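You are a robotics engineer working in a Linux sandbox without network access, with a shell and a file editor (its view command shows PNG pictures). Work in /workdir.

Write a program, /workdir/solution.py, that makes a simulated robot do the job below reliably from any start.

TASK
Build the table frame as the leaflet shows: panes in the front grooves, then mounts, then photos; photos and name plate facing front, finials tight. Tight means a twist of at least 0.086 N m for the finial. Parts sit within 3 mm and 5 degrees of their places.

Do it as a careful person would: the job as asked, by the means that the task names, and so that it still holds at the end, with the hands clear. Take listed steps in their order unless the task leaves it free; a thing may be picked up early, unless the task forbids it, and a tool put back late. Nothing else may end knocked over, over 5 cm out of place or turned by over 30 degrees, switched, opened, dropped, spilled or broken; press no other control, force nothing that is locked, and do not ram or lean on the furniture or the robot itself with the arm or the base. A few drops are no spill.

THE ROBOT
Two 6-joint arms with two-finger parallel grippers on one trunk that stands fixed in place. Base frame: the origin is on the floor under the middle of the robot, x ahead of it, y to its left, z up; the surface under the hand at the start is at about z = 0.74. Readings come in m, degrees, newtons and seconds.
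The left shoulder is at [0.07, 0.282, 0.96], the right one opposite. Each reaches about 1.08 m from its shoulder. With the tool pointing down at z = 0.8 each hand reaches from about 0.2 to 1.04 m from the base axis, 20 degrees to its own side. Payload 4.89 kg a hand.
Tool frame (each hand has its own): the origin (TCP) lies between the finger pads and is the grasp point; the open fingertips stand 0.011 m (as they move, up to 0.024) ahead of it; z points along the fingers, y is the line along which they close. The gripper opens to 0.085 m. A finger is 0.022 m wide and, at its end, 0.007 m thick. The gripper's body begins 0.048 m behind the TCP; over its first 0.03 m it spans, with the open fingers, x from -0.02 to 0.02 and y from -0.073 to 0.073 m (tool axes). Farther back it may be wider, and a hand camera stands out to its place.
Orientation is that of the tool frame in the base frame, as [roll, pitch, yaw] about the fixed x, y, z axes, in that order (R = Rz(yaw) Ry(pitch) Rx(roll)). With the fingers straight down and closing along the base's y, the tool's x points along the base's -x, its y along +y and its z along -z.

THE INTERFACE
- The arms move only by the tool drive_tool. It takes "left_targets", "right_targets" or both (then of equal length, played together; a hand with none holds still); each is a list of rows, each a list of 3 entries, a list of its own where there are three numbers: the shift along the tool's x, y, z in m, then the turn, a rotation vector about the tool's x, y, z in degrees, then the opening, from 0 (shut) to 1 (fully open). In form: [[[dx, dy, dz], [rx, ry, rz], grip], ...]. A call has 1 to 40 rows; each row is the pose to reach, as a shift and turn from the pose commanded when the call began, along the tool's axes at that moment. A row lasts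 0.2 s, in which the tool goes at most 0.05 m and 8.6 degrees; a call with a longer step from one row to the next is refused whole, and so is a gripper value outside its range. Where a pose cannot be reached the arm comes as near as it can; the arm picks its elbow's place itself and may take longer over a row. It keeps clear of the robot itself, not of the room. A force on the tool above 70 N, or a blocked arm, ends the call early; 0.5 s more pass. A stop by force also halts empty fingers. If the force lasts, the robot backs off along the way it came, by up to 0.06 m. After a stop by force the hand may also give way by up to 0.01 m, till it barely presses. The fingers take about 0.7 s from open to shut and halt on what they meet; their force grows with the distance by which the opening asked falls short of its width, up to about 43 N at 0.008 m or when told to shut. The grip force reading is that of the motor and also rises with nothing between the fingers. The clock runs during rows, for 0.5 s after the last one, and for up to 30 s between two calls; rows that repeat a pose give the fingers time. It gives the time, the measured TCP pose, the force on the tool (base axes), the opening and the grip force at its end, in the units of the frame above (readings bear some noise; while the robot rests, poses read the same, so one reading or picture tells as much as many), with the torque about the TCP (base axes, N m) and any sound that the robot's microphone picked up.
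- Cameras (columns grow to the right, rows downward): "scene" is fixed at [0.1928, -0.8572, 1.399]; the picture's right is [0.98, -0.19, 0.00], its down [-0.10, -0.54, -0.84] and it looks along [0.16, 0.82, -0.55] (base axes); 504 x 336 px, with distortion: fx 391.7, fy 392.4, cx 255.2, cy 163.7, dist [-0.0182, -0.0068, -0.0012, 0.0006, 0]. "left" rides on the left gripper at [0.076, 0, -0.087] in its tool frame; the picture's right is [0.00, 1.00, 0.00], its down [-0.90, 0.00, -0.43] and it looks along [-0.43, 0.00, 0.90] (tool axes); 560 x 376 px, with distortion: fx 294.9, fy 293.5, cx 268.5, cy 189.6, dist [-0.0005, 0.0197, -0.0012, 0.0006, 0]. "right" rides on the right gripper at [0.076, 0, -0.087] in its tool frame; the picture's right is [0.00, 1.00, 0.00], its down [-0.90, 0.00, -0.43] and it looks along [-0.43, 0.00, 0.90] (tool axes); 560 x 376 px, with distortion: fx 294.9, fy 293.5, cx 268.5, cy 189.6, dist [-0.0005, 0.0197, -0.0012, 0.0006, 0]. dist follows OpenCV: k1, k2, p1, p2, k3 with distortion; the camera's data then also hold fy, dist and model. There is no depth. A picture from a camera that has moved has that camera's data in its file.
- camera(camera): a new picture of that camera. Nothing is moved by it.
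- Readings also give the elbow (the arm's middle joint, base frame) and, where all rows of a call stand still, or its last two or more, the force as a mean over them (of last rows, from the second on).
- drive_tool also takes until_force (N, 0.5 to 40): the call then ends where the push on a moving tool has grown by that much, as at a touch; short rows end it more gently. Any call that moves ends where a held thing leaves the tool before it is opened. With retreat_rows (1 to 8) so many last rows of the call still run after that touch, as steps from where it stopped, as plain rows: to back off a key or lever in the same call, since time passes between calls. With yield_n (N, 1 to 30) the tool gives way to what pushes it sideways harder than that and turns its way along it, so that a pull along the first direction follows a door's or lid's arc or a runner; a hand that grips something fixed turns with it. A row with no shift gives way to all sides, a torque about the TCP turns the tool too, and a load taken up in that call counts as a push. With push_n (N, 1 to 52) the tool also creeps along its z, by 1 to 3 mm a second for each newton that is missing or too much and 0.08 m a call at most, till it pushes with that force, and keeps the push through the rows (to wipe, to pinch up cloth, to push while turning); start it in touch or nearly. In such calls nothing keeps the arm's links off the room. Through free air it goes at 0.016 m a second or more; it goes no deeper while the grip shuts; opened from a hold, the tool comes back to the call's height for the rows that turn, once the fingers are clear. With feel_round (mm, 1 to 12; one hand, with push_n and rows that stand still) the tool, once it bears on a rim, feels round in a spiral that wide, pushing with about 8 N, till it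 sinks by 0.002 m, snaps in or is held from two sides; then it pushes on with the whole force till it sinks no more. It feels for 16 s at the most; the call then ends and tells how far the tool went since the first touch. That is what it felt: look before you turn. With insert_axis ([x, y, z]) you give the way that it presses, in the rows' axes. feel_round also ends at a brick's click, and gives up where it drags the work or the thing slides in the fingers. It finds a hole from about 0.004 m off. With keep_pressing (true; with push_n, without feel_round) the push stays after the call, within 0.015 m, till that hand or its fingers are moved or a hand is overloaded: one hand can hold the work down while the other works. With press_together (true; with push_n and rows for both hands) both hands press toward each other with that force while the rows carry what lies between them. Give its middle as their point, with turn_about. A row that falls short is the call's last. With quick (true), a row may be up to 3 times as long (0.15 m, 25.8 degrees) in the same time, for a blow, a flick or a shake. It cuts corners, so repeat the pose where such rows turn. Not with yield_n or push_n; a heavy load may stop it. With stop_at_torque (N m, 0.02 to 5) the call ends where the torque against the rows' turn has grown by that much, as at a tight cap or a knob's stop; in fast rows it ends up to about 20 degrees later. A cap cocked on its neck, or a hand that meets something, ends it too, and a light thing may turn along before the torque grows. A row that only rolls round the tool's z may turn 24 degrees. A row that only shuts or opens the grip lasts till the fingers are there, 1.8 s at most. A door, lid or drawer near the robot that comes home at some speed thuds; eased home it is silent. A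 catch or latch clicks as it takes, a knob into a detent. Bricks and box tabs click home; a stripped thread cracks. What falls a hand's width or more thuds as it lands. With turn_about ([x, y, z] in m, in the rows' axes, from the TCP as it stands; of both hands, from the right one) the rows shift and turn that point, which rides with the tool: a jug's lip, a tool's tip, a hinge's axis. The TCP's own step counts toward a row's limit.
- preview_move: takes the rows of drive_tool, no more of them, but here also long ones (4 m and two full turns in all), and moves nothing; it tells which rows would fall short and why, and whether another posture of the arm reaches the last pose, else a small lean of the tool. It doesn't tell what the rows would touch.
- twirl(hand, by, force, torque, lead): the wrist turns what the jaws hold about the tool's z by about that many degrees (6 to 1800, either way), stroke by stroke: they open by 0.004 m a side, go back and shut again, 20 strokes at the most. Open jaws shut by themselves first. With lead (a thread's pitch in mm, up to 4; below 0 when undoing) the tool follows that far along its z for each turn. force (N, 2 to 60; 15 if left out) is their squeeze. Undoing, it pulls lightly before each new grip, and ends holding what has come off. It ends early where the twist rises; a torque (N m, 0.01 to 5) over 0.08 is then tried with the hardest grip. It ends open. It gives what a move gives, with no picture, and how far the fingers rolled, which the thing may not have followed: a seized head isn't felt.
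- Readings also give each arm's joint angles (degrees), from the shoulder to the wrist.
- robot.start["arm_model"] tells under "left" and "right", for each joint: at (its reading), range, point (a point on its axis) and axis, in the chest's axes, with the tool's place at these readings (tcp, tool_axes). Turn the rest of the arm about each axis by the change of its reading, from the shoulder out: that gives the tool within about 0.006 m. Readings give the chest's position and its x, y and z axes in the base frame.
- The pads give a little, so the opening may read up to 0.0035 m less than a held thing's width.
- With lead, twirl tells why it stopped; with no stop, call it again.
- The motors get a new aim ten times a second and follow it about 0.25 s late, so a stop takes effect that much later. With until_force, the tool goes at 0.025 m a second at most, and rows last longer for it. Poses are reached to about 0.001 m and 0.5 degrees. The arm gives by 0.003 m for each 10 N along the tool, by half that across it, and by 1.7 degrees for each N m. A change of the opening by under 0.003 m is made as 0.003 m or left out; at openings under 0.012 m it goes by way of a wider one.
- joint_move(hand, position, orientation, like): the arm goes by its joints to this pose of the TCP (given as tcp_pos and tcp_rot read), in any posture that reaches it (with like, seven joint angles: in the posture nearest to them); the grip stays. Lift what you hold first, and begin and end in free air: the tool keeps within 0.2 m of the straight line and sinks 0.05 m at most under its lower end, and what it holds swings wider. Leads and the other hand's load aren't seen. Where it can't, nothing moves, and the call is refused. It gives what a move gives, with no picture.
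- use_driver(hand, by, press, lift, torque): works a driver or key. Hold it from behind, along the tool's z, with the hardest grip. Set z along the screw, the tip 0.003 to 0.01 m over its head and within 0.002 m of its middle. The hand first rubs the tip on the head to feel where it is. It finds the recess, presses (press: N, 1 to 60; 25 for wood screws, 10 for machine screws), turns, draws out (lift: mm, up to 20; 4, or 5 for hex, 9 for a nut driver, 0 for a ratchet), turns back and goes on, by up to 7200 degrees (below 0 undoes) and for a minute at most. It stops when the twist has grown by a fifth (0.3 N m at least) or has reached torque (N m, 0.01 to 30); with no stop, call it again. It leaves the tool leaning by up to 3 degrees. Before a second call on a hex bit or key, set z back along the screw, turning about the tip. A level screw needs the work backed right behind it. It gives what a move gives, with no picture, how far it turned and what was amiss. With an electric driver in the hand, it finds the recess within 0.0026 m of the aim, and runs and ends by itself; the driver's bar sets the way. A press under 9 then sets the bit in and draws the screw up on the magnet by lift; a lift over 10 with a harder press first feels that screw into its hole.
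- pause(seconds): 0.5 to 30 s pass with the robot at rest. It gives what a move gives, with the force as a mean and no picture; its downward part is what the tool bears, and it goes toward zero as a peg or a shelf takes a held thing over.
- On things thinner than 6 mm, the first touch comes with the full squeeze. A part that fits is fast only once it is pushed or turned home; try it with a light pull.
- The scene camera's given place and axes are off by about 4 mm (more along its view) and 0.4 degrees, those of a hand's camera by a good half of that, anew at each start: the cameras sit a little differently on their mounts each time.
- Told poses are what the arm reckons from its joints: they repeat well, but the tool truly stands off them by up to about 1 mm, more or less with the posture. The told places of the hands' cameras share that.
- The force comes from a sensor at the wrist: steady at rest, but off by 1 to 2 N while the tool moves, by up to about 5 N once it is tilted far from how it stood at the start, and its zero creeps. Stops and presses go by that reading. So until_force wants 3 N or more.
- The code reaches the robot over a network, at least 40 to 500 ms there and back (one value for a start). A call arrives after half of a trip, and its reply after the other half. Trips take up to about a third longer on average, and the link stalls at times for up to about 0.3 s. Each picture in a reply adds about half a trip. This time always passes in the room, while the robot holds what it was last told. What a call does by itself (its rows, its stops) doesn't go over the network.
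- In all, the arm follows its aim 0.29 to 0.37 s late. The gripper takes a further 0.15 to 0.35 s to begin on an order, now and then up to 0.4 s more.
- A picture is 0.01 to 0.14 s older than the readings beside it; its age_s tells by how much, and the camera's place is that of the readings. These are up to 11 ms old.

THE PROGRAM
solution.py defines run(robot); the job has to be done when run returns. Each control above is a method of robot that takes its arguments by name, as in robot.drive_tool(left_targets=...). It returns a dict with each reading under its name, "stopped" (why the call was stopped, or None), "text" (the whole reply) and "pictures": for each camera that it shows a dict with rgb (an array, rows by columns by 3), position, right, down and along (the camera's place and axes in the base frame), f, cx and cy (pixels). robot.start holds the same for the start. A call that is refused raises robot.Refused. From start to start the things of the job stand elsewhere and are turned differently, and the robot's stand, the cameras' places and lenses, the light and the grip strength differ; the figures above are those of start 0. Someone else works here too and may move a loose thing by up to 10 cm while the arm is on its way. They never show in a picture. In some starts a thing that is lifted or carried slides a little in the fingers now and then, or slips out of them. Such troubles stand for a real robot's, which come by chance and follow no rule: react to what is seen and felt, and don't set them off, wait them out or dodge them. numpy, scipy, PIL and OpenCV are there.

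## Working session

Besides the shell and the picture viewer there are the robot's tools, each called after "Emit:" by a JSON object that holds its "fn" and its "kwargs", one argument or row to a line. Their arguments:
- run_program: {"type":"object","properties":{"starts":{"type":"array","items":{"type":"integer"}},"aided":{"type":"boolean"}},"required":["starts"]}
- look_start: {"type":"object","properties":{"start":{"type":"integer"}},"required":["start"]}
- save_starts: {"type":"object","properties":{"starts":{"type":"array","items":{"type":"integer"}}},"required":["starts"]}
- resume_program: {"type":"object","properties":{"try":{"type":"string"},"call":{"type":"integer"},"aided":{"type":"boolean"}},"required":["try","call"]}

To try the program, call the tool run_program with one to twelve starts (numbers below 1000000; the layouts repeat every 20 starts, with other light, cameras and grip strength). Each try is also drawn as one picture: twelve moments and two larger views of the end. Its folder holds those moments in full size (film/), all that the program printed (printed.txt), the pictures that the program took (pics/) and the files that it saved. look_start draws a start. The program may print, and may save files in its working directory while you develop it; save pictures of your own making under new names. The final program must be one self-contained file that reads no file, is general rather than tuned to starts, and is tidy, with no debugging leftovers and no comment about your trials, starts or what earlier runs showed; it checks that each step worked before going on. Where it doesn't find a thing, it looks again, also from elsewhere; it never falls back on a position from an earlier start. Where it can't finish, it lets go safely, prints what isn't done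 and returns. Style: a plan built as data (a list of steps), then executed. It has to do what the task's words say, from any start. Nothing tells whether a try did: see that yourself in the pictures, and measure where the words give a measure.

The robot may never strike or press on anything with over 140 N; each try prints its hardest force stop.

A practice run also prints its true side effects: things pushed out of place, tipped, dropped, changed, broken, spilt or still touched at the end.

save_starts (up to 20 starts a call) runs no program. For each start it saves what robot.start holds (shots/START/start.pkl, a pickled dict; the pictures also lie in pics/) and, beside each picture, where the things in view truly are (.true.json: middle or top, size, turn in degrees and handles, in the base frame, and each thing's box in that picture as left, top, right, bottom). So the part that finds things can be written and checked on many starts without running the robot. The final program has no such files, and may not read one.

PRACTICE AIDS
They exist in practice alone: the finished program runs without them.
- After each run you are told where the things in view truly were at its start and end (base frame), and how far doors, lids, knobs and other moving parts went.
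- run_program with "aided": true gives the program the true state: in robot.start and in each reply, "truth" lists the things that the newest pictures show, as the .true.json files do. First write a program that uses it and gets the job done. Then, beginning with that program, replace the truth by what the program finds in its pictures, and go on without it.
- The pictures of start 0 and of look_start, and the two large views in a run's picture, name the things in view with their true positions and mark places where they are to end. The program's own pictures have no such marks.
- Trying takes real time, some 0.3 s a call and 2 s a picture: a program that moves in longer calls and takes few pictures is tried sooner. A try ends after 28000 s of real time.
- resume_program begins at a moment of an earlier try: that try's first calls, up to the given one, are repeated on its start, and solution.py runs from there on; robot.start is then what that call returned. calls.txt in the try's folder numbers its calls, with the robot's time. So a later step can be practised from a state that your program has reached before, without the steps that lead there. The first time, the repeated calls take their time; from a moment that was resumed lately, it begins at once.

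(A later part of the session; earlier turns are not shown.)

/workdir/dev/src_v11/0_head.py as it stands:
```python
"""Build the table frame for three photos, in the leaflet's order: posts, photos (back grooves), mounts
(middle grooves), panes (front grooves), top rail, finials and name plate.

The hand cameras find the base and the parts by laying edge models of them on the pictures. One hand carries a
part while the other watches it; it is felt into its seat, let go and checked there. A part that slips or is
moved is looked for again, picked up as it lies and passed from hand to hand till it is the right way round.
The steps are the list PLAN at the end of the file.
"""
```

View /workdir/start0/pics/000_scene.png

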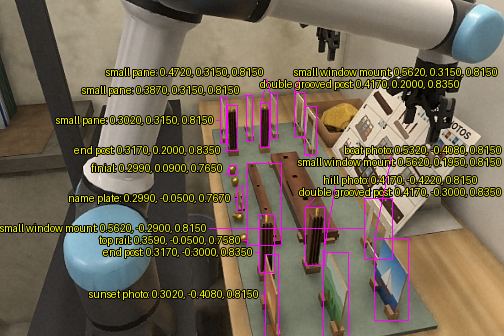

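```bash
cd /workdir && ls runs | head -30; ls runs | wc -l; ls dev; ls runs/001_start*/pics 2>/dev/null | head -40
```

```text
002_start0
003_start0
004_start0
005_start0
005_start11
005_start2
005_start4
006_start0
007_start0
008_start0
008_start1
008_start11
008_start4
009_start4
010_start4
011_start0
011_start4
011_start5
011_start7
011_start9
012_start2
012_start3
012_start6
012_start8
013_start1
013_start10
013_start12
013_start13
013_start14
013_start3
147
bundle.py
cases.py
dbg.sh
drop.py
e1.py
e10.py
e11.py
e12.py
e13.py
e14.py
e2.py
e3.py
e4.py
e5.py
e6.py
e7.py
e8.py
e9.py
ed.py
final.sh
final_v10.py
final_v11.py
final_v9.py
geo.py
h.py
j.py
m.py
mk.sh
rec.py
replay.py
short.py
show.py
slips.py
src_v1
src_v10
src_v11
src_v2
src_v3
src_v4
src_v5
src_v6
src_v7
src_v8
src_v9
t1.py
t10.py
t11.py
t12.py
t13.py
t14.py
t15.py
t16.py
t17.py
t18.py
t19.py
t2.py
t20.py
t21.py
t22.py
t23.py
t24.py
t25.py
t26.py
t27.py
t28.py
t29.py
t3.py
t30.py
t31.py
t32.py
t33.py
t34.py
t35.py
t36.py
t37.py
t4.py
t40.py
t41.py
t42.py
t43.py
t44.py
t45.py
t46.py
t47.py
t48.py
t49.py
t5.py
t50.py
t51.py
t52.py
t53.py
t54.py
t55.py
t56.py
t57.py
t58.py
t59.py
t6.py
t60.py
t61.py
t62.py
t63.py
t64.py
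t65.py
t66.py
t67.py
t7.py
t70.py
t71.py
t72.py
t73.py
t74.py
t75.py
t76.py
t8.py
t9.py
view.py
vt.py
xlib.py
```

```bash
cd /workdir && sed -n 1780,2215p solution.py
```

```text
Push = namedtuple("Push", "cost arm hand opening ahead gap length")
Push.__doc__ = """A way to push a flat sheet of this length by the gap (mm) along ahead, from this pose of the hand."""
PUSH_FORCE, TIP_LEAN = 7, 3.6


def pushes(cell, sheet):
    """The ways to push a flat sheet against something fixed with the sides of both fingertips.
    The hand leans a little, so that the tips' leading edges meet the sheet's edge at half its height."""
    obstacles, floor = cell.obstacles(but=sheet), sheet.middle[2] - 4 * MM
    fixed = cKDTree(np.vstack([body.bulk for body in (cell.base, *cell.fixtures)]))
    low = np.vstack([body.bulk[body.bulk[:, 2] < floor + 9 * MM] for body in cell.known if body is not sheet])
    for axis, sign in itertools.product((1, 2), (1, -1)):
        length, width, ahead = SIZES[sheet.name][axis], SIZES[sheet.name][3 - axis], sign * sheet.pose.R[:, axis]
        edge = Pose(sheet.middle - ahead * length / 2 * MM, np.c_[ahead, np.cross(EZ, ahead), EZ])
        points = edge.inverse()(low) / MM
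        points = points[(np.abs(points[:, 1]) < width / 2 - 2.5) & (points[:, 0] > length - 4)]
        stop = points[points[:, 0] < points[:, 0].min(initial=length + 250) + 1.5]
        if not len(stop) or fixed.query(edge(stop * MM))[0].max() > 2 * MM:
            continue
        gap, contact = max(stop[:, 0].min() - length, 0), stop[:, 1].mean()
        way = [(0, 0, 100), (0, 0, 50), (0, 0, 15), *((x, 0, 0) for x in np.linspace(0, gap + 3, 8))]
        way += [(gap + 3 + length * (1 - np.cos(a)), 0, length * np.sin(a)) for a in np.linspace(0, np.pi / 2, 10)]
        for opening, yaw, arm, share in itertools.product((60, 40, 20), (0, 180), cell.arms.values(), range(-5, 6)):
            aside = share / 5 * ((width - opening) / 2 - 5)
            R = edge.R @ turn(EY, -TIP_LEAN) @ pointing(yaw)
            hand = backed(Pose(edge(mm(-14, aside, -0.7)), R), fingertip(opening))
            rooms = (arm.room(hand.shifted(edge.R @ mm(*at)), opening, obstacles, floor - 2 * MM) for at in way)
            lopsided = max(abs(contact - aside) - opening / 2, 0) + abs(contact - aside) / 50
            cost = gap + 10 * lopsided - opening / 2 + 20 * (arm is not cell.arm_for(hand))
            if all(room > 1.5 for room in rooms) and not cell.has_failed(hand):
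                yield Push(cost, arm, hand, opening, ahead, gap, length)


def touch_down(cell, arm, hand, part):
    """Bring the fingertips down at this pose till they touch. The part is about to be moved, so it counts as fallen."""
    cell.park(arm.other)
    cell.failed_grips.append(hand)
    arm.go(hand.shifted(mm(0, 0, 50)), cell.level(CLEAR + 70))
    cell.lose(part, part.pose)
    if arm.shift(z=-45, step=10, until_force=8) or not arm.shift(z=-10, step=0.5, until_force=3):
        raise Trouble(f"the fingers do not come down at the {part.name}")


def raise_sheet(cell, sheet, push):
    """Wedge a flat sheet, too wide for the fingers, against something fixed and walk its edge up till it stands.
    The squeeze is kept up by shortening the reach a little. A push that got the edge well up may be tried again."""
    _, arm, hand, arm.opening, ahead, gap, length = push
    touch_down(cell, arm, hand, sheet)
    sheet.pose = sheet.pose.shifted(ahead * gap * MM)
    arm.move(arm.tool.shifted(mm(0, 0, 0.2)))
    unloaded = arm.reading("ft_force")
    if not arm.move(arm.aim.shifted(ahead * (gap + 30) * MM), step=3, until_force=PUSH_FORCE):
        raise Trouble(f"nothing stops the {sheet.name}")
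    foot, reach, shortest = Pose(arm.tool.p + ahead * (length - 2) * MM, hand.R), length - 3, length - 7
    for angle in (0, 0, 3, *range(6, 91, 6)):
        spoke = turn(np.cross(EZ, ahead), angle) @ -ahead
        if arm.move(foot.shifted(spoke * reach * MM), step=5):
            arm.move(foot.shifted(spoke * reach * MM), step=5)
        force = (arm.reading("ft_force") - unloaded) @ spoke
        if force < 1.5 and reach == shortest:
            if angle > 20:
                cell.failed_grips.remove(hand)
            raise Trouble(f"the {sheet.name} slid off the fingertips")
        reach = max(reach + 0.17 * (force - PUSH_FORCE), shortest)
    arm.move(arm.aim.shifted(ahead * 3 * MM), arm.aim.shifted(ahead * 3 * MM + mm(0, 0, 15)), step=1)
    arm.shift(z=40)


def way_out(cell, part):
    """The level shift that takes a part farthest into the open without running into anything or off the mat."""
    obstacles, skin = cell.obstacles(but=part), part.bulk[::3]

    def depths(shift):
        return np.clip([body.shape.depth(body.own(skin + shift)) for body in cell.known if body is not part], 0, None)

    def free(shift):
        return (depths(shift) < depths(0) + MM).all() and abs(cell.offset(Pose(part.middle + shift))[0]) < BACK_OF_MAT

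    rays = (np.outer(np.arange(3, 31, 3) * MM, turn(EZ, yaw)[:, 0]) for yaw in range(0, 360, 30))
    shifts = [np.zeros(3), *(shift for ray in rays for shift in itertools.takewhile(free, ray))]
    return max(shifts, key=lambda shift: np.minimum(obstacles.query(skin + shift)[0], 40 * MM).mean())


def presses(cell, part, shift):
    """Arms and poses in which an edge of the shut fingertips lies on a part's upper face and has room for the shift."""
    others, own = cell.obstacles(but=part), cKDTree(part.bulk)
    floor, axis = min(cell.level(MAT), part.bulk[:, 2].min()) - 2 * MM, np.abs(part.pose.R[2]).argmax()
    heights = (part.bulk - part.middle) @ part.pose.R[:, axis] * np.sign(part.pose.R[2, axis])
    face = part.bulk[np.abs(heights / MM - SIZES[part.name][axis] / 2) < 0.6]
    points = face[np.argsort(np.linalg.norm(face - face.mean(axis=0), axis=1))][::len(face) // 25 + 1]
    way = [mm(0, 0, 0), shift / 2, shift, shift + mm(0, 0, 50), *mm((0, 0, 15), (0, 0, 50), (0, 0, 100))]
    near = cell.arm_for(Pose(part.middle))
    for point, lean, arm, yaw in itertools.product(points, (15, -15, 30, -30), (near, near.other), range(0, 360, 45)):
        R = pointing(yaw, lean)
        hand = Pose(point - R @ mm(-9 * np.sign(R[2, 0]), 0, fingertip(0)), R)
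        if (all(arm.room(hand.shifted(step), 0, others, floor) > 1.5 for step in way)
                and arm.room(hand.shifted(mm(0, 0, 4)), 0, own, floor) > 0.5 and not cell.has_failed(hand)):
            yield arm, hand


def dislodge(cell, part):
    """Bring a part that cannot be gripped into another pose: raise a flat sheet, or drag the part into the open."""
    push = min(pushes(cell, part), key=lambda push: push.cost, default=None) if lies_flat(part) else None
    if push:
        return raise_sheet(cell, part, push)
    shift = way_out(cell, part)
    arm, hand = next(presses(cell, part, shift), (None, None))
    if not arm or not shift.any():
        raise Missing(f"the {part.name} lies where the fingers cannot get at it")
    arm.opening = 0
    touch_down(cell, arm, hand, part)
    arm.move(arm.tool.shifted(shift), step=1, push_n=5)
    arm.aim = arm.tool
    arm.shift(z=50, step=5)


def examine(cell, arm):
    """Show both sides of the load to the other hand's camera, to see how and which way round it is held."""
    part, ways = arm.load, ways_round(arm.load.name)
    merits = np.zeros(len(ways))
    for yaw in (-90, 90):
        cell.park(arm.other)
        arm.go(cell.hand_at(0, 0, SHOWING_HEIGHT, yaw * arm.side))
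        pictures = watch(cell, arm, (-170, 150, SHOWING_HEIGHT, -40, 32), unsure=True)
        merits += [likeness(pictures, Part(part.name, part.pose @ way)) for way in ways]
    cell.park(arm.other)
    if merits.max() > merits[0] + part.sureness:
        arm.held = arm.held @ ways[merits.argmax()]
    part.sureness = max(part.sureness, merits.max() - np.median(merits))


def meeting(cell, giver, has, wanted):
    """A pose of the giving hand, which has the part in one grip, at which the other can take it by the wanted one.
    The two hands lean toward each other, high over the frame. None if the grips do not go together."""
    taker = has.hand.inverse() @ wanted.hand
    if not 55 < taker.tilt < 133:
        return None
    own = hand_shape(round(has.width) + 12).bulk
    if min(hand_shape(wanted.opening).distance(backed(taker, back).inverse()(own)) for back in (0, 25, 50)) < 5 * MM:
        return None
    across, up = unit(EZ - taker.R[:, 2]) * giver.other.side, -unit(EZ + taker.R[:, 2])
    for yaw in (0, 25, -25):
        hand = cell.at(-40, 0, SHOWING_HEIGHT, yaw) @ Pose(R=[np.cross(across, up), across, up]) @ Pose(-taker.p / 2)
        postures = [arm.posture(backed(pose, back)) for arm, pose in ((giver, hand), (giver.other, hand @ taker))
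                    for back in (0, 65, 130)]
        if all(posture.in_reach and abs(posture.twist) < TWIST_LIMIT - 5 for posture in postures):
            return hand
    return None


def hand_over(cell, giver, grips):
    """Pass the load to the other hand, by the first of these grips that the giving hand leaves free."""
    taker, part, has = giver.other, giver.load, Grip(giver.held.inverse(), 0, giver.width)
    for grip in grips:
        hand = meeting(cell, giver, has, grip)
        if hand:
            break
    else:
        raise Trouble(f"the {part.name} cannot be passed to the other hand")
    giver.go(hand)
    part.pose, taker.opening = giver.load_pose, grip.opening
    taker.go(backed(part.pose @ grip.hand, 130))
    taker.move(backed(part.pose @ grip.hand, 50))
    take(cell, taker, part, grip)
    giver.load = None
    giver.grip(min(giver.width + 12, FULL_OPENING))
    giver.move(backed(giver.aim, 130), step=15)
    cell.park(giver)
    return taker


def regrip(cell, arm, facing):
    """Pass the load from hand to hand till one of them has it in its usual grip. Returns that arm."""
    kind = arm.load.name
    examine(cell, arm)
    for _ in range(5):
        own = usual_grip(kind, arm, facing)
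        for way in alike(kind):
            if (arm.held @ way).inverse().near(own.hand, 22 if kind == "rail" else 9, 13):
                arm.held, arm.load.astray = arm.held @ way, False
                return arm
        direct = usual_grips(kind, arm.other, facing, alike(kind))
        roundabout = (grip for grip in all_grips(kind) if meeting(cell, arm.other, grip, own))
        arm = hand_over(cell, arm, itertools.chain(direct, roundabout, all_grips(kind)))
        if arm.load.sureness < 0.3 and len(alike(kind)) < len(ways_round(kind)):
            examine(cell, arm)
    raise Trouble(f"the {kind} cannot be turned the right way")


def upright_lean(axis):
    """The lean of the hand at which a finial stands upright, from its axis in the hand."""
    return -np.arctan2(axis[0], -axis[2]) / DEG


def finial_grips(finial):
    """Ways to grip a finial that is not on its foot. Best are those in which the hand can tip it upright."""
    axis, middle, grips = finial.pose.R[:, 2], finial.pose(mm(0, 0, FINIAL_HEIGHT / 2 - FINIAL_WAIST)), []
    heading = np.arctan2(axis[1], axis[0]) / DEG
    height = np.interp(abs(axis[2]), (0, 1), (FINIAL_WIDTH, FINIAL_HEIGHT)) / 2
    for yaw, lean, roll, aside, play in itertools.product(
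            heading + np.arange(0, 360, 15), (25, 15, 0, -25, -45), (0, 20, -20), (0, 4, -4), (6, 3)):
        R = pointing(yaw, lean) @ turn(EX, roll)
        endwise, wanted = abs(axis @ R[:, 1]), upright_lean(axis @ R)
        opening = round(FINIAL_WIDTH * np.sqrt(max(1 - endwise ** 2, 0)) + FINIAL_HEIGHT * endwise + 2 * play)
        depth = min((height - 1.5 - np.abs(R[2, :2]) @ (11, opening / 2 + 7.5)) / -R[2, 2], 7)
        if depth > 1 and (roll == 0 or endwise < 0.4):
            hand = backed(Pose(middle + turn(EZ, yaw)[:, 0] * aside * MM, R), fingertip(FINIAL_WIDTH) - depth)
            left = abs(wanted - np.clip(wanted, *LEAN_RANGE)) + 30 * endwise if endwise < 0.3 else 140 - 60 * endwise
            cost = left + abs(roll) + 3 * abs(aside) - 4 * play - 2 * depth
            grips.append((cost, Grip(finial.pose.inverse() @ hand, opening, FINIAL_WIDTH)))
    return [grip for _, grip in sorted(grips, key=lambda pair: pair[0])]


def stand_up(cell, arm):
    """Set a finial down on a free spot, tipping the hand so that it comes as near upright as can be."""
    finial, axis, obstacles = arm.load, arm.held.R[:, 2], cell.obstacles()
    middle, opening = arm.held(mm(0, 0, FINIAL_HEIGHT / 2 - FINIAL_WAIST)), round(arm.width) + 12
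    best = np.clip(upright_lean(axis), *LEAN_RANGE) if abs(axis[1]) < 0.3 else 0
    for lean, y, x in itertools.product((best, max(best, -55), 0), (120, 90, 150, 60, 30, 0, -30), (-115, -100, -135)):
        R = cell.base.pose.R @ pointing(90 * arm.side, lean)
        hand = Pose(cell.at(x, y * arm.side, MAT + 16).p - R @ middle, R)
        if min(arm.room(hand.shifted(mm(0, 0, up)), opening, obstacles, cell.level(MAT - 6)) for up in (0, 30, 60)) > 6:
            break
    else:
        raise Trouble("there is no room to set the finial down")
    carry(cell, arm, hand.shifted(mm(0, 0, 35)) @ arm.held)
    arm.move(hand.shifted(mm(0, 0, 10)), step=15, until_force=6)
    arm.shift(z=-22, step=1, until_force=4)
    release(cell, arm, opening, 35)
    cell.regain(finial, astray=False)
    arm.shift(z=100)


def stand_back(cell):
    """Open empty fingers and park both hands."""
    for arm in sorted(cell.arms.values(), key=lambda arm: arm.load is not None):
        arm.aim = arm.tool
        if not arm.load and arm.opening == 0:
            arm.grip(min(arm.width + 10, FULL_OPENING))
        arm.move(arm.aim.shifted(mm(0, 0, 40)) if arm.load else backed(arm.aim, 50), step=10)
        cell.park(arm)


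def put_down(cell):
    """Set what a parked hand holds down where it came from or, failing that, right under the hand."""
    for arm in cell.arms.values():
        if arm.load:
            above = arm.hand_for(arm.load.home).shifted(mm(0, 0, CLEAR + BASE_HEIGHT))
            if above.R[2, 2] < -0.9 and arm.posture(above).in_reach:
                arm.go(above)
            arm.shift(z=-400, step=4, until_force=4)
            release(cell, arm, min(arm.width + 12, FULL_OPENING))
            cell.park(arm)


# ---------------------------------------------------------------- the steps

TIGHT = 0.12


def post_tops(cell):
    posts = {place: part for (kind, place), part in cell.built.items() if kind.endswith("post")}
    return np.array([cell.offset(posts[place].pose @ Pose(mm(0, 0, POST_HEIGHT))) for place in sorted(posts)])


def seat_for(cell, kind, place):
    """Where a part belongs. Parts that go on the posts follow these as they were seen to stand."""
    if kind.endswith("post"):
        return cell.at(0, POST_Y[place], 0, 180 if place == len(POST_Y) - 1 else 0)
    if kind == "name plate":
        return cell.at(SLOT_X, 0, -SLOT_DEPTH)
    tops = post_tops(cell)
    if kind == "finial":
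        return cell.at(*tops[place] + (0, 0, RAIL_HEIGHT + FINIAL_WAIST))
    if kind == "rail":
        slope, x = np.polyfit(tops[:, 1], tops[:, 0], 1)
        return cell.at(x, tops[:, 1].mean(), POST_HEIGHT, -np.arctan(slope) / DEG)
    (x, y, _), (dx, dy, _) = tops[place:place + 2].mean(axis=0), tops[place] - tops[place + 1]
    groove = {"pane": -1, "mount": 0}.get(kind, 1)
    return cell.at(x + groove * GROOVE_PITCH, y, 0, -np.arctan2(dx, dy) / DEG)


def set_post(cell, kind, seat):
    arm = fetch(cell, kind, seat)
    feel_in(cell, arm, seat, Fitting(TENON + 12, TENON, 6, (0.45, 0.45)))
    lower(arm, seat, force=15)
    return confirm(cell, arm, release(cell, arm, 38), seat)


def slide_sheet(cell, kind, seat):
    """A sheet with a neighbour behind it is let go just above that one, and slides down the rest."""
    arm = fetch(cell, kind, seat)
    feel_in(cell, arm, seat, Fitting(POST_HEIGHT + STUD + 12, POST_HEIGHT, SHEET_WIDTH / 2, (0.45, 0.6)))
    if kind.endswith("photo"):
        lower(arm, seat, force=5)
    else:
        tips = arm.held.inverse()(mm((-11, 0, fingertip(3)), (11, 0, fingertip(3))))[:, 2].min() / MM
        lower(arm, seat, height=SHEET_HEIGHT - tips + 1.5)
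    return confirm(cell, arm, release(cell, arm, 14), seat)


def lay_rail(cell, kind, seat):
    arm = fetch(cell, kind, seat)
    feel_in(cell, arm, seat, Fitting(STUD + 12, STUD, POST_Y[0], (0.7, 0.5)))
    lower(arm, seat, force=10)
    return confirm(cell, arm, release(cell, arm, 36), seat)


def set_plate(cell, kind, seat):
    """The slot is too close to the frame for fingers on the plate's faces, so they hold its ends."""
    arm = fetch(cell, kind, seat)
    feel_in(cell, arm, seat, Fitting(SLOT_DEPTH + 12, SLOT_DEPTH, PLATE_WIDTH / 2, (0.5, 0.4)))
    lower(arm, seat, force=6)
    return confirm(cell, arm, release(cell, arm, FULL_OPENING), seat)


def pick_finial(cell, seat):
    """Pick up a finial: from straight above if it is on its foot and has room, else in any way, as astray."""
    finial = cell.nearest("finial", seat)
    arm = cell.arm_for(finial.pose)
    if not finial.astray:
        inspect(cell, arm, finial)
    if finial.pose.tilt < 20:
        finial.pose, usual = Pose(finial.pose.p), usual_grip("finial", arm)
        grips = [usual._replace(hand=Pose(R=turn(EZ, yaw * arm.side)) @ usual.hand) for yaw in (0, 20, -20, 45, 70, 90)]
        with contextlib.suppress(Missing):
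            pick_up(cell, [arm], finial, grips)
            arm.held, finial.astray = Pose(arm.held.p, usual.hand.R.T), False
            return arm
    finial.astray = True
    return pick_up(cell, [arm, arm.other], finial, finial_grips(finial))


def fetch_finial(cell, seat):
    """Get a finial into a hand from straight above; one that lies is stood on its foot first. Returns the arm."""
    for _ in range(7):
        arm = cell.laden or pick_finial(cell, seat)
        if not arm.load.astray:
            return arm
        stand_up(cell, arm)
    raise Trouble("the finial does not stay on its foot")


def screw_finial(cell, kind, seat):
    """Set the finial on the end of its stud and twirl it down till the twist has risen."""
    thread = STUD - RAIL_HEIGHT
    fitting = Fitting(thread + 12, thread, 0, (0.5, 0.5))
    started = [part for part in cell.loose if np.linalg.norm((part.pose.p - seat.p)[:2]) < 8 * MM]
    if started:
        arm, finial = cell.arm_for(seat), started[0]
        cell.park(arm.other)
        finial.pose = seat.at_height(finial.pose.p[2])
        take(cell, arm, finial, usual_grip(kind, arm))
    else:
        arm = fetch_finial(cell, seat)
        carry(cell, arm, seat @ Pose(mm(0, 0, fitting.above)))
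        watch(cell, arm, viewpoint_for(cell, arm, kind, seat))
        cell.park(arm.other)
        steady(arm, seat @ Pose(mm(0, 0, thread + 3)), fitting)
        arm.shift(z=-12, step=1, until_force=4)
    finial, centred = arm.load, arm.tool
    cell.lose(finial, arm.load_pose)
    arm.opening = FINIAL_WIDTH + 9
    for _ in range(4):
        reply = arm.call("twirl", hand=arm.name, by=900, lead=1.0, torque=TIGHT)
        arm.aim = arm.tool
        if reply["stopped"]:
            break
        arm.move(centred.at_height(arm.tool.p[2]))
    if "torque" not in (reply["stopped"] or ""):
        raise Trouble("the finial does not come tight")
    arm.move(backed(arm.aim, 60), step=15)
    return confirm(cell, arm, finial, seat)


# ---------------------------------------------------------------- the plan

Step = namedtuple("Step", "action kind place")

PLAN = [
    Step(set_post, "double post", 2), Step(set_post, "end post", 3),
    Step(set_post, "double post", 1), Step(set_post, "end post", 0),
    Step(slide_sheet, "hill photo", 0), Step(slide_sheet, "boat photo", 1), Step(slide_sheet, "sunset photo", 2),
    *(Step(slide_sheet, "mount", bay) for bay in range(3)),
    *(Step(slide_sheet, "pane", bay) for bay in range(3)),
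    Step(lay_rail, "rail", 0),
    *(Step(screw_finial, "finial", place) for place in (1, 0, 2, 3)),
    Step(set_plate, "name plate", 0),
]
ATTEMPTS = 12


def perform(cell, step):
    """Do one step. After a mishap the hands stand back, what has fallen is found, and the step is tried anew."""
    tries_with_load = 0
    for attempt in range(ATTEMPTS):
        seat = seat_for(cell, step.kind, step.place)
        try:
            if attempt:
                stand_back(cell)
            if tries_with_load >= 3:
                put_down(cell)
            while cell.fallen:
                part = cell.fallen[0]
                found = cell.seek(part, seat)
                cell.fallen.remove(part)
                if found and step.kind not in ("finial", "name plate") and part.pose.near(seat, 2.5, 4):
                    cell.loose.remove(part)
                    return part, seat
            return step.action(cell, step.kind, seat), seat
        except (Trouble, cell.robot.Refused) as trouble:
            print(f"{step.kind} {step.place + 1}: {trouble}")
            tries_with_load = tries_with_load + 1 if cell.laden else 0
    raise Missing(f"the {step.kind} could not be fitted in {ATTEMPTS} attempts")


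def build(cell):
    for step in PLAN:
        part, seat = perform(cell, step)
        part.pose = Pose([*part.pose.p[:2], seat.p[2]], seat.R)
        cell.built[step.kind, step.place] = part
        cell.failed_grips.clear()


def run(robot):
    cell = Cell(robot)
    try:
        cell.survey()
        build(cell)
    except (Trouble, Missing, robot.Refused) as trouble:
        print(f"Stopping: {trouble}")
    for tidy_up in (stand_back, put_down) if cell.base else ():
        with contextlib.suppress(Trouble, robot.Refused):
            tidy_up(cell)
    undone = [f"{step.kind} {step.place + 1}" for step in PLAN if (step.kind, step.place) not in cell.built]
    print("Not done: " + ", ".join(undone) if undone else "The frame is built.")
```

```bash
cd /workdir && ls runs/002_start0/pics | head -60; cat dev/e1.py | head -60; ls pics | head
```

```text
def run(robot):
    x=X(robot); h='right'
    x.move('left',[0.45,0.40,1.08],DOWN)
    x.move(h,[0.5,-0.3,1.03],DOWN)
    x.cam(h,[0.417,-0.3,1.0],DOWN,'dpost')
    x.cam(h,[0.405,-0.3,0.98],DOWN,'dpost2')
    x.rel(h,[0,0,0.08])
    x.cam(h,[0.310,-0.3,1.06],DOWN,'epost0')
    x.cam(h,[0.310,-0.3,0.985],DOWN,'epost')
    x.rel(h,[0,0,0.08])
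    x.move(h,[0.45,-0.1,1.0])
    for a in (0,90,180,-90):
        if a==180: x.move(h,R=Rz(135)@DOWN); a=150
        if a==-90: x.move(h,[0.45,-0.1,1.0],DOWN)
        x.cam(h,[0.46,-0.1,0.98],Rz(a)@DOWN@Ry(20),'base%d'%a)
    x.move(h,[0.45,-0.1,1.0],DOWN)
    x.cam(h,[0.44,-0.1,0.90],DOWN@Ry(10),'mort')
    x.cam(h,[0.434,-0.05,0.90],DOWN@Ry(10),'slot')
    x.cam(h,[0.359,-0.1,0.88],DOWN@Ry(10),'rail')
    x.cam(h,[0.29,-0.13,0.88],DOWN@Ry(10),'fin')
    x.cam(h,[0.22,-0.07,0.86],DOWN@Ry(-10),'plate')
    x.rel(h,[0,0,0.2])
    x.move(h,[0.417,-0.3,1.0],Rz(90)@DOWN)
    for i in range(4):
        p,R=x.pose(h); e=np.array([0.417,-0.3,1.0])-p
        x.rel(h,e,tag='corr')
    for d in [0.0002]*5+[-0.0002]*5: x.rel(h,[d,0,0],tag='small')
    x.move(h,[0.417,-0.3,1.0],g=0.6)
    x.move(h,[0.417,-0.3,0.885])
    x.shot(h,'pregrasp')
    x.grip(h,0)
    x.shot(h,'grasp')
    x.rel(h,[0,0,0.04],step=0.01)
    x.rel(h,[0,0,0.12])
    x.move(h,[0.46,-0.1,1.02])
    x.shot(h,'held')
    x.move('left',[0.45,0.25,1.05],Rz(-90)@DOWN)
    x.cam('left',[0.46,0.10,1.0],Rz(-90)@DOWN@Ry(-30),'side')
    x.move(h,[0.46,-0.1,1.02],DOWN)
    x.shot('left','side2')
    x.shot(h,'held2')
    x.save()ls: cannot access 'runs/002_start0/pics': No such file or directory
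```

```bash
cd /workdir && grep -l -i "leaf" dev/*.py dev/*.sh | head; ls runs/002_start0 runs/003_start0 runs/004_start0; find . -iname "*leaf*" | head; cat dev/mk.sh; cat dev/final.sh; sed -n 1,80p dev/xlib.py
```

```text
dev/final_v10.py
dev/final_v11.py
dev/final_v9.py
runs/002_start0:
calls.txt
film.png
log.pkl
printed.txt
solution.py

runs/003_start0:
calls.txt
film.png
log.pkl
printed.txt
solution.py

runs/004_start0:
calls.txt
film.png
log.pkl
printed.txt
solution.py
#!/bin/bash
cd /workdir; cat src/[a-y]_*.py dev/rec.py > solution.py
if [ -n "$2" ]; then python3 - "$2" "$3" >> solution.py <<'P'
import sys,pickle,glob
S=pickle.load(open(glob.glob('/workdir/runs/%s*'%sys.argv[1])[0]+'/states.pkl','rb'))
t,n,d=[s for s in S if str(s[0])==sys.argv[2]][0]
print('STATE=',repr(d)); print('TAG=',repr(t)); print('RUN=',repr(sys.argv[1])); print('resume at call',n,file=sys.stderr)
P
else echo "STATE=None" >> solution.py; fi
cat dev/$1.py >> solution.py
#!/bin/bash
cd /workdir; cat src/0_head.py src/[a-z]_*.py 2>/dev/null | grep -v '#D$' > solution.py; python3 -m py_compile solution.py; wc solution.py; python3 -m pyflakes solution.py 2>/dev/null
import numpy as np, pickle, time
from scipy.spatial.transform import Rotation as Rot
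np.set_printoptions(precision=4, suppress=True, linewidth=160)
def R_of(rpy): return Rot.from_euler('xyz', rpy, degrees=True).as_matrix()
DOWN = np.diag([-1.,1.,-1.])
def Rz(a): return Rot.from_euler('z', a, degrees=True).as_matrix()
def Ry(a): return Rot.from_euler('y', a, degrees=True).as_matrix()
def Rx(a): return Rot.from_euler('x', a, degrees=True).as_matrix()
CAMP=np.array([0.076,0,-0.087])
class X:
    def __init__(s, robot):
        s.r=robot; s.o=robot.start
        if 'left_tcp_pos' not in s.o: s.o=robot.pause(seconds=0.5)
        s.cmd={h:s.pose(h) for h in ('left','right')}
        s.g={h:min(1,s.o[h+'_gripper_width']/0.085) if s.o[h+'_grip_force']<10 else 0 for h in ('left','right')}
        s.log=[]
    def pose(s,h): return np.array(s.o[h+'_tcp_pos']), R_of(s.o[h+'_tcp_rot'])
    def rep(s,h,tag=''):
        o=s.o
        print(tag,h[0],'t',o['clock'],np.array(o[h+'_tcp_pos'])*1000,o[h+'_tcp_rot'],'F',o[h+'_ft_force'],'T',o[h+'_ft_torque'],'w',o[h+'_gripper_width'],o[h+'_grip_force'],o['stopped'], o.get('sound',''))
    def move(s,h,p=None,R=None,g=None,step=0.04,hold=1,tag='',**kw):
        p0,R0=s.cmd[h]
        p=p0 if p is None else np.array(p,float); R=R0 if R is None else R
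        if g is not None: s.g[h]=g
        d=R0.T@(p-p0); r=Rot.from_matrix(R0.T@R).as_rotvec(degrees=True)
        n=int(max(np.linalg.norm(d)/step,np.linalg.norm(r)/8))+1
        rows=[[list(d*k/n),list(r*k/n),s.g[h]] for k in range(1,n+1)]
        s.o=s.r.drive_tool(**{h+'_targets':rows+[rows[-1]]*hold},**kw)
        s.cmd[h]=(p,R)
        if s.o['stopped'] or kw: s.cmd[h]=s.pose(h)
        s.rep(h,tag)
        return s.o
    def rel(s,h,d,**kw): return s.move(h,s.cmd[h][0]+np.array(d),**kw)
    def grip(s,h,g): return s.move(h,g=g,hold=3,tag='grip')
    def shot(s,h,name):
        o=s.r.camera(camera=h)
        s.log.append(dict(name=name,hand=h,pic=o['pictures'][h],truth=o.get('truth'),read={k:v for k,v in s.o.items() if k not in('pictures','truth')}))
        return o['pictures'][h]
    def cam(s,h,c,R,name):
        s.move(h,np.array(c)-R@CAMP,R); return s.shot(h,name)
    def save(s): pickle.dump(s.log,open('log.pkl','wb'))
```

View /workdir/start0/pics/000_right.png

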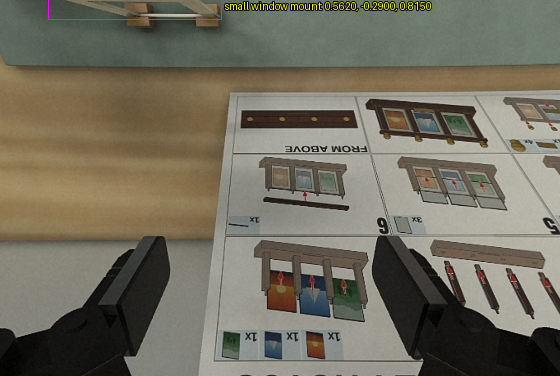

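```bash
cd /workdir && grep -n "^def \|^class " solution.py | sed -n 20,140p; sed -n '/^Fitting = /,/^def release/p' solution.py
```

```text
492:def base_shape():
500:def post_shape(double):
517:def photo_shape():
521:def pane_shape():
525:def mount_shape():
536:def rail_shape():
543:def plate_shape():
547:def finial_shape():
563:def ways_round(kind):
570:class Part(Body):
586:def jig_shape():
595:def holder_shape(kind):
603:def outline_shape(half_x, half_y, low, high):
617:def fingertip(opening):
622:def gripper_shape(opening):
634:def hand_shape(opening):
649:def jaws_shape(opening):
654:def open_pads_shape():
676:class Trouble(Exception):
680:class Missing(Exception):
684:def pointing(yaw=0.0, lean=0.0):
689:def backed(hand, distance):
694:def waypoints(start, targets, step):
704:class Arm:
853:def level_grid(x_range, y_range, z, spacing):
858:def tint(colours, first, second):
863:def find_board(pictures, width, length, z, others=()):
885:def calibrate(bodies, pictures):
906:def scan(shape, pictures, spots, R, blur=1.6):
912:def peaks(score, spots, apart, least):
918:def refine(body, pictures, others=(), reach=4, yaw=6):
925:def colour_at(pictures, body, points):
932:def is_brass(colours):
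936:def lacks_brass(pictures, part):
942:def sheet_kind(pictures, sheet):
954:def find_sheets(pictures, spots, R):
965:def settle_post(pictures, pose):
979:def find_posts(pictures, spots, R):
991:def find_rail(pictures, level, others):
1001:def find_plate(pictures, spots, R):
1012:def settle_finial(pictures, spot):
1030:def find_finials(pictures, spots, others=()):
1042:def off_the_plate(finials, parts):
1049:def distinct(found):
1060:def new_lines(pictures, earlier, low, high, known):
1076:def box_outline(size):
1081:def boxes_on_line(pictures, line, size):
1102:def likeness(pictures, part):
1120:def along_rail():
1126:def misfits(kind):
1135:def too_faint(part, share, least):
1140:def levelled(part, pictures, levels, known):
1153:def own_share(pictures, part, known):
1168:def evidence(pictures, earlier, part, known):
1181:def locate(kind, pictures, earlier, low, high, known, could_rest):
1219:class Cell:
1462:def usual_grip(kind, arm, facing=0):
1477:def alike(kind):
1482:def usual_grips(kind, arm, facing, ways):
1492:def inspect(cell, arm, part):
1514:def roomy_grip(cell, arms, part, grips, enough=3.0):
1539:def take(cell, arm, part, grip, height=0.0):
1557:def pick_up(cell, arms, part, grips):
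1575:def fetch(cell, kind, seat):
1604:def low_way(cell, arm, target, ceiling):
1624:def carry(cell, arm, pose):
1640:def both_views(cell, arm, viewpoint):
1649:def viewpoint_for(cell, arm, kind, seat):
1656:def watch(cell, arm, viewpoint, unsure=False):
1677:def steady(arm, goal, fitting):
1692:def feel_in(cell, arm, seat, fitting):
1709:def height_over(arm, seat):
1713:def lower(arm, seat, height=0.0, force=None):
1723:def release(cell, arm, opening, distance=60):
1732:def confirm(cell, arm, part, seat):
1752:def all_grips(kind, lying=False):
1776:def lies_flat(part):
1785:def pushes(cell, sheet):
1813:def touch_down(cell, arm, hand, part):
1823:def raise_sheet(cell, sheet, push):
1848:def way_out(cell, part):
1863:def presses(cell, part, shift):
1880:def dislodge(cell, part):
1896:def examine(cell, arm):
1911:def meeting(cell, giver, has, wanted):
1930:def hand_over(cell, giver, grips):
1951:def regrip(cell, arm, facing):
1969:def upright_lean(axis):
1974:def finial_grips(finial):
1993:def stand_up(cell, arm):
2013:def stand_back(cell):
2023:def put_down(cell):
2040:def post_tops(cell):
2045:def seat_for(cell, kind, place):
2062:def set_post(cell, kind, seat):
2069:def slide_sheet(cell, kind, seat):
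2081:def lay_rail(cell, kind, seat):
2088:def set_plate(cell, kind, seat):
2096:def pick_finial(cell, seat):
2113:def fetch_finial(cell, seat):
2123:def screw_finial(cell, kind, seat):
2172:def perform(cell, step):
2196:def build(cell):
2204:def run(robot):
Fitting = namedtuple("Fitting", "above entry span play")
Fitting.__doc__ = """How a part goes in (mm): it is watched at the height above and engages at the height entry;
it does so up to span either side of its middle, and has to be steady within play along x and y."""
NUDGES = [(0, 0), (0, 0), (0.5, 0), (-0.5, 0), (0, 0.8), (0, -0.8), (1, 0), (-1, 0), (0, 0), (0, 0)]


def low_way(cell, arm, target, ceiling):
    """Poses that take the hand to over the target, rising only where it or its load would come too close.
    A post gets more room below, since it can slide a long way in the fingers and still be held."""
    obstacles, floor, load = cell.obstacles(), cell.level(MAT), arm.held(arm.load.shape.bulk)
    if arm.load.name.endswith("post"):
        load = np.vstack([load, load + mm(0, 0, 16)])

    def room(hand):
        by_load = min(obstacles.query(hand(load))[0].min(), hand(load)[:, 2].min() - floor) / MM
        return min(by_load, arm.room(hand, round(arm.width), obstacles, floor))

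    z, way = arm.tool.p[2], []
    hands = waypoints(arm.tool, arm.route(target.at_height(z), 0), 25)
    for here, ahead in zip([arm.tool, *hands], [*hands, hands[-1]]):
        while z < ceiling and min(room(here.at_height(z)), room(ahead.at_height(z))) < 20:
            z += 10 * MM
        way.append(here.at_height(z))
    return way


def carry(cell, arm, pose):
    """Bring the load to this pose, passing over everything. What would bounce and roll far is kept low.
    The way down is felt, in case the load hangs lower than it was taken."""
    target, lowest = arm.hand_for(pose), arm.load_pose(arm.load.shape.points)[:, 2].min()
    height = arm.tool.p[2] + cell.level(25 if arm.load.name == "name plate" else CLEAR) - lowest
    if arm.load.name.endswith(("post", "finial")):
        way = low_way(cell, arm, target, height)
        if arm.move(*way):
            raise Trouble(f"the {arm.load.name} could not be carried to its place")
        arm.go(way[-1])
    else:
        arm.go(target.shifted(mm(0, 0, 15)), height)
    if arm.move(target, step=5, until_force=6):
        arm.shift(z=12)


def both_views(cell, arm, viewpoint):
    """Pictures of both hands, set right by the edges of the frame."""
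    arm.other.opening = FULL_OPENING
    pictures = [arm.look(), cell.view(arm.other, *viewpoint)]
    slacks = {picture.slack: spread(0.7, 0.08) for picture in pictures}
    fit(pictures, cell.frame, slacks, [arm.load] if arm.load else [], reaches=(2, 1.2, 0.9))
    return pictures


def viewpoint_for(cell, arm, kind, seat):
    """From where the other hand's camera watches a part go into its seat. The rail may be held off its middle."""
    aside = max(cell.offset(arm.tool)[1] * arm.other.side - 30, 0)
    special = {"rail": (-190, 200 + aside, 290, -45, 35), "name plate": (-120, 270, 150, -70, 35)}
    return special.get(kind, (-170, cell.offset(seat)[1] * arm.other.side + 150, 278, -40, 32))


def watch(cell, arm, viewpoint, unsure=False):
    """Measure with both cameras how the load sits in the hand; it may have slid along the pads."""
    part = arm.load
    part.pose = arm.load_pose
    pictures = both_views(cell, arm, viewpoint)
    arm.drift = pictures[0].drift
    part.pose = arm.load_pose
    if unsure:
        search(part, pictures, arm.held.own_steps(grid(x=(20, 2), z=(20, 2), pitch=(24, 1.5))), cell.frame, blur=1.6)
    own = np.abs(arm.held.R.T)
    freedom = np.concatenate([own @ mm(1, 0.3, 1), own @ (0.15, 0.4, 0.15) * DEG * (3 if unsure else 1)])
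    in_hand = (arm.drift @ arm.tool).inverse() @ part.pose
    slides = in_hand.own_steps(grid(x=(8, 1), z=(10, 1), pitch=(0 if part.name == "finial" else 6, 0.5)))
    lengthways = along_rail() if part.name == "rail" else [(grid(z=(33, 1)), 0.08)]
    share = settle(part, pictures, freedom, cell.frame, [(grid(z=(12, 0.5)), 0.02), (slides, 0.08), *lengthways])
    if too_faint(part, share, 0.42):
        raise Trouble(f"the {part.name} cannot be made out in the hand")
    arm.held = (arm.drift @ arm.tool).inverse() @ part.pose
    return pictures


def steady(arm, goal, fitting):
    """Bring the load over the goal. The arm's steps are coarser than the play, so it tries till one fits."""
    target = arm.hand_for(goal)
    stopped = arm.move(target, step=4, until_force=4)
    for count in range(10):
        error = goal.step_to(arm.load_pose)
        skew = abs(error[5]) * fitting.span
        if stopped or (np.abs(error[:2]) / MM + (skew, 0) < fitting.play).all():
            break
        target = target.shifted(-0.7 * goal.R @ (error[:3] * (1, 1, 0)))
        wiggle = turn(EZ, 1.5 * (-1) ** count * (skew > 0.6 * fitting.play[0]))
        arm.drive([target @ Pose(mm(0, 0, -6), wiggle)] * 2 + [target.shifted(mm(0, 0, 3)), target, target])
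    return stopped


def feel_in(cell, arm, seat, fitting):
    """Lower the load from above its seat till it has engaged; where it misses, measure anew."""
    carry(cell, arm, seat @ Pose(mm(0, 0, fitting.above)))
    for nudge in NUDGES:
        watch(cell, arm, viewpoint_for(cell, arm, arm.load.name, seat))
        above = arm.hand_for(seat @ Pose(mm(*nudge, fitting.above)))
        if not arm.tool.near(above, 40, 30):
            cell.park(arm.other)
        arm.move(above)
        stopped = (steady(arm, seat @ Pose(mm(*nudge, fitting.entry + 3)), fitting)
                   or arm.shift(z=-3 - min(7, fitting.entry - 2), step=1, until_force=4))
        if not stopped:
            return
        arm.shift(z=fitting.above - height_over(arm, seat), step=5)
    raise Trouble(f"the {arm.load.name} does not go in")


def height_over(arm, seat):
    return seat.step_to(arm.load_pose)[2] / MM


def lower(arm, seat, height=0.0, force=None):
    """Go on down to this height over the seat; with a force, till the load bears on its seat."""
    arm.shift(z=height + 2 * bool(force) - height_over(arm, seat), step=5, until_force=8)
    if force:
        arm.shift(z=-5 - force / 2, step=1, until_force=force)
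    short = height_over(arm, seat) - height
    if short > 7:
        raise Trouble(f"the {arm.load.name} sticks {short:.0f} mm short of its place")


def release(cell, arm, opening, distance=60):
```

```bash
cd /workdir && cat runs/047_start258/printed.txt | head -30; tail -150 runs/047_start258/calls.txt | cut -c1-220
```

```text
boat photo 2: the boat photo slipped out of the fingers
boat photo 2: the boat photo cannot be made out in the hand
boat photo 2: the boat photo cannot be made out in the hand
name plate 1: the name plate does not go in
The frame is built.
665 2034.2 s drive_tool
666 2036.1 s drive_tool
667 2037.9 s drive_tool
668 2039.5 s drive_tool
669 2041.2 s drive_tool
670 2041.4 s camera
671 2042.8 s drive_tool
672 2043.0 s camera
673 2045.0 s drive_tool
674 2046.6 s drive_tool
675 2048.5 s drive_tool
676 2050.3 s drive_tool
677 2052.1 s drive_tool
678 2053.8 s drive_tool
679 2054.0 s camera
680 2055.4 s drive_tool
681 2055.6 s camera
682 2057.6 s drive_tool
683 2059.2 s drive_tool
684 2061.1 s drive_tool
685 2062.7 s drive_tool
686 2062.9 s camera
687 2064.3 s drive_tool
688 2064.5 s camera
689 2066.6 s drive_tool
690 2068.2 s drive_tool
691 2070.1 s drive_tool
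692 2071.7 s drive_tool
693 2073.3 s drive_tool
694 2073.6 s camera
695 2074.9 s drive_tool
696 2075.2 s camera
697 2077.2 s drive_tool
698 2078.8 s drive_tool
699 2080.5 s drive_tool
700 2082.0 s drive_tool
701 2082.2 s camera
702 2083.6 s drive_tool
703 2083.8 s camera
704 2085.8 s drive_tool
705 2087.5 s drive_tool
706 2089.3 s drive_tool
707 2091.1 s drive_tool
708 2092.8 s drive_tool
709 2093.0 s camera
710 2094.3 s drive_tool
711 2094.6 s camera
712 2096.6 s drive_tool
713 2098.3 s drive_tool
714 2100.1 s drive_tool
715 2102.0 s drive_tool
716 2103.8 s drive_tool
717 2105.5 s drive_tool
718 2105.7 s camera
719 2107.1 s drive_tool
720 2107.3 s camera
721 2109.3 s drive_tool
722 2111.0 s drive_tool
723 2112.7 s drive_tool
724 2114.4 s drive_tool
725 2116.6 s drive_tool
726 2120.4 s drive_tool
727 2122.5 s drive_tool
728 2127.1 s drive_tool
729 2130.6 s drive_tool
730 2130.8 s camera
731 2134.4 s drive_tool
732 2134.6 s camera
733 2139.6 s drive_tool
734 2145.5 s drive_tool
735 2145.7 s camera
736 2149.3 s drive_tool
737 2149.5 s camera
738 2154.6 s drive_tool
739 2159.6 s drive_tool
740 2161.5 s drive_tool
741 2161.7 s camera
742 2165.9 s drive_tool
743 2166.1 s camera
744 2168.1 s drive_tool
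745 2169.8 s drive_tool
746 2171.6 s drive_tool
747 2173.5 s drive_tool
748 2175.4 s drive_tool
749 2177.1 s drive_tool
750 2177.3 s camera
751 2178.7 s drive_tool
752 2178.9 s camera
753 2181.0 s drive_tool
754 2182.7 s drive_tool
755 2184.5 s drive_tool
756 2186.4 s drive_tool
757 2188.5 s drive_tool
758 2190.1 s drive_tool
759 2190.4 s camera
760 2191.7 s drive_tool
761 2192.0 s camera
762 2194.0 s drive_tool
763 2195.6 s drive_tool
764 2197.5 s drive_tool
765 2199.3 s drive_tool
766 2201.1 s drive_tool
767 2202.8 s drive_tool
768 2203.0 s camera
769 2204.4 s drive_tool
770 2204.6 s camera
771 2206.6 s drive_tool
772 2208.3 s drive_tool
773 2210.2 s drive_tool
774 2211.8 s drive_tool
775 2212.1 s camera
776 2213.4 s drive_tool
777 2213.7 s camera
778 2215.6 s drive_tool
779 2217.2 s drive_tool
780 2219.2 s drive_tool
781 2220.8 s drive_tool
782 2221.1 s camera
783 2222.5 s drive_tool
784 2222.7 s camera
785 2224.6 s drive_tool
786 2226.2 s drive_tool
787 2228.1 s drive_tool
788 2230.0 s drive_tool
789 2231.7 s drive_tool
790 2231.9 s camera
791 2233.3 s drive_tool
792 2233.5 s camera
793 2235.4 s drive_tool
794 2237.0 s drive_tool
795 2238.9 s drive_tool
796 2240.6 s drive_tool
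797 2240.8 s camera
798 2242.2 s drive_tool
799 2242.4 s camera
800 2244.3 s drive_tool
801 2245.9 s drive_tool
802 2249.2 s drive_tool
803 2250.5 s drive_tool
804 2252.3 s drive_tool
805 2253.9 s drive_tool
806 2255.8 s drive_tool
807 2257.0 s drive_tool
808 2257.2 s camera
809 2258.6 s drive_tool
810 2258.8 s camera
811 2261.6 s drive_tool
812 2265.2 s drive_tool
813 2267.3 s drive_tool
814 2271.9 s drive_tool
```

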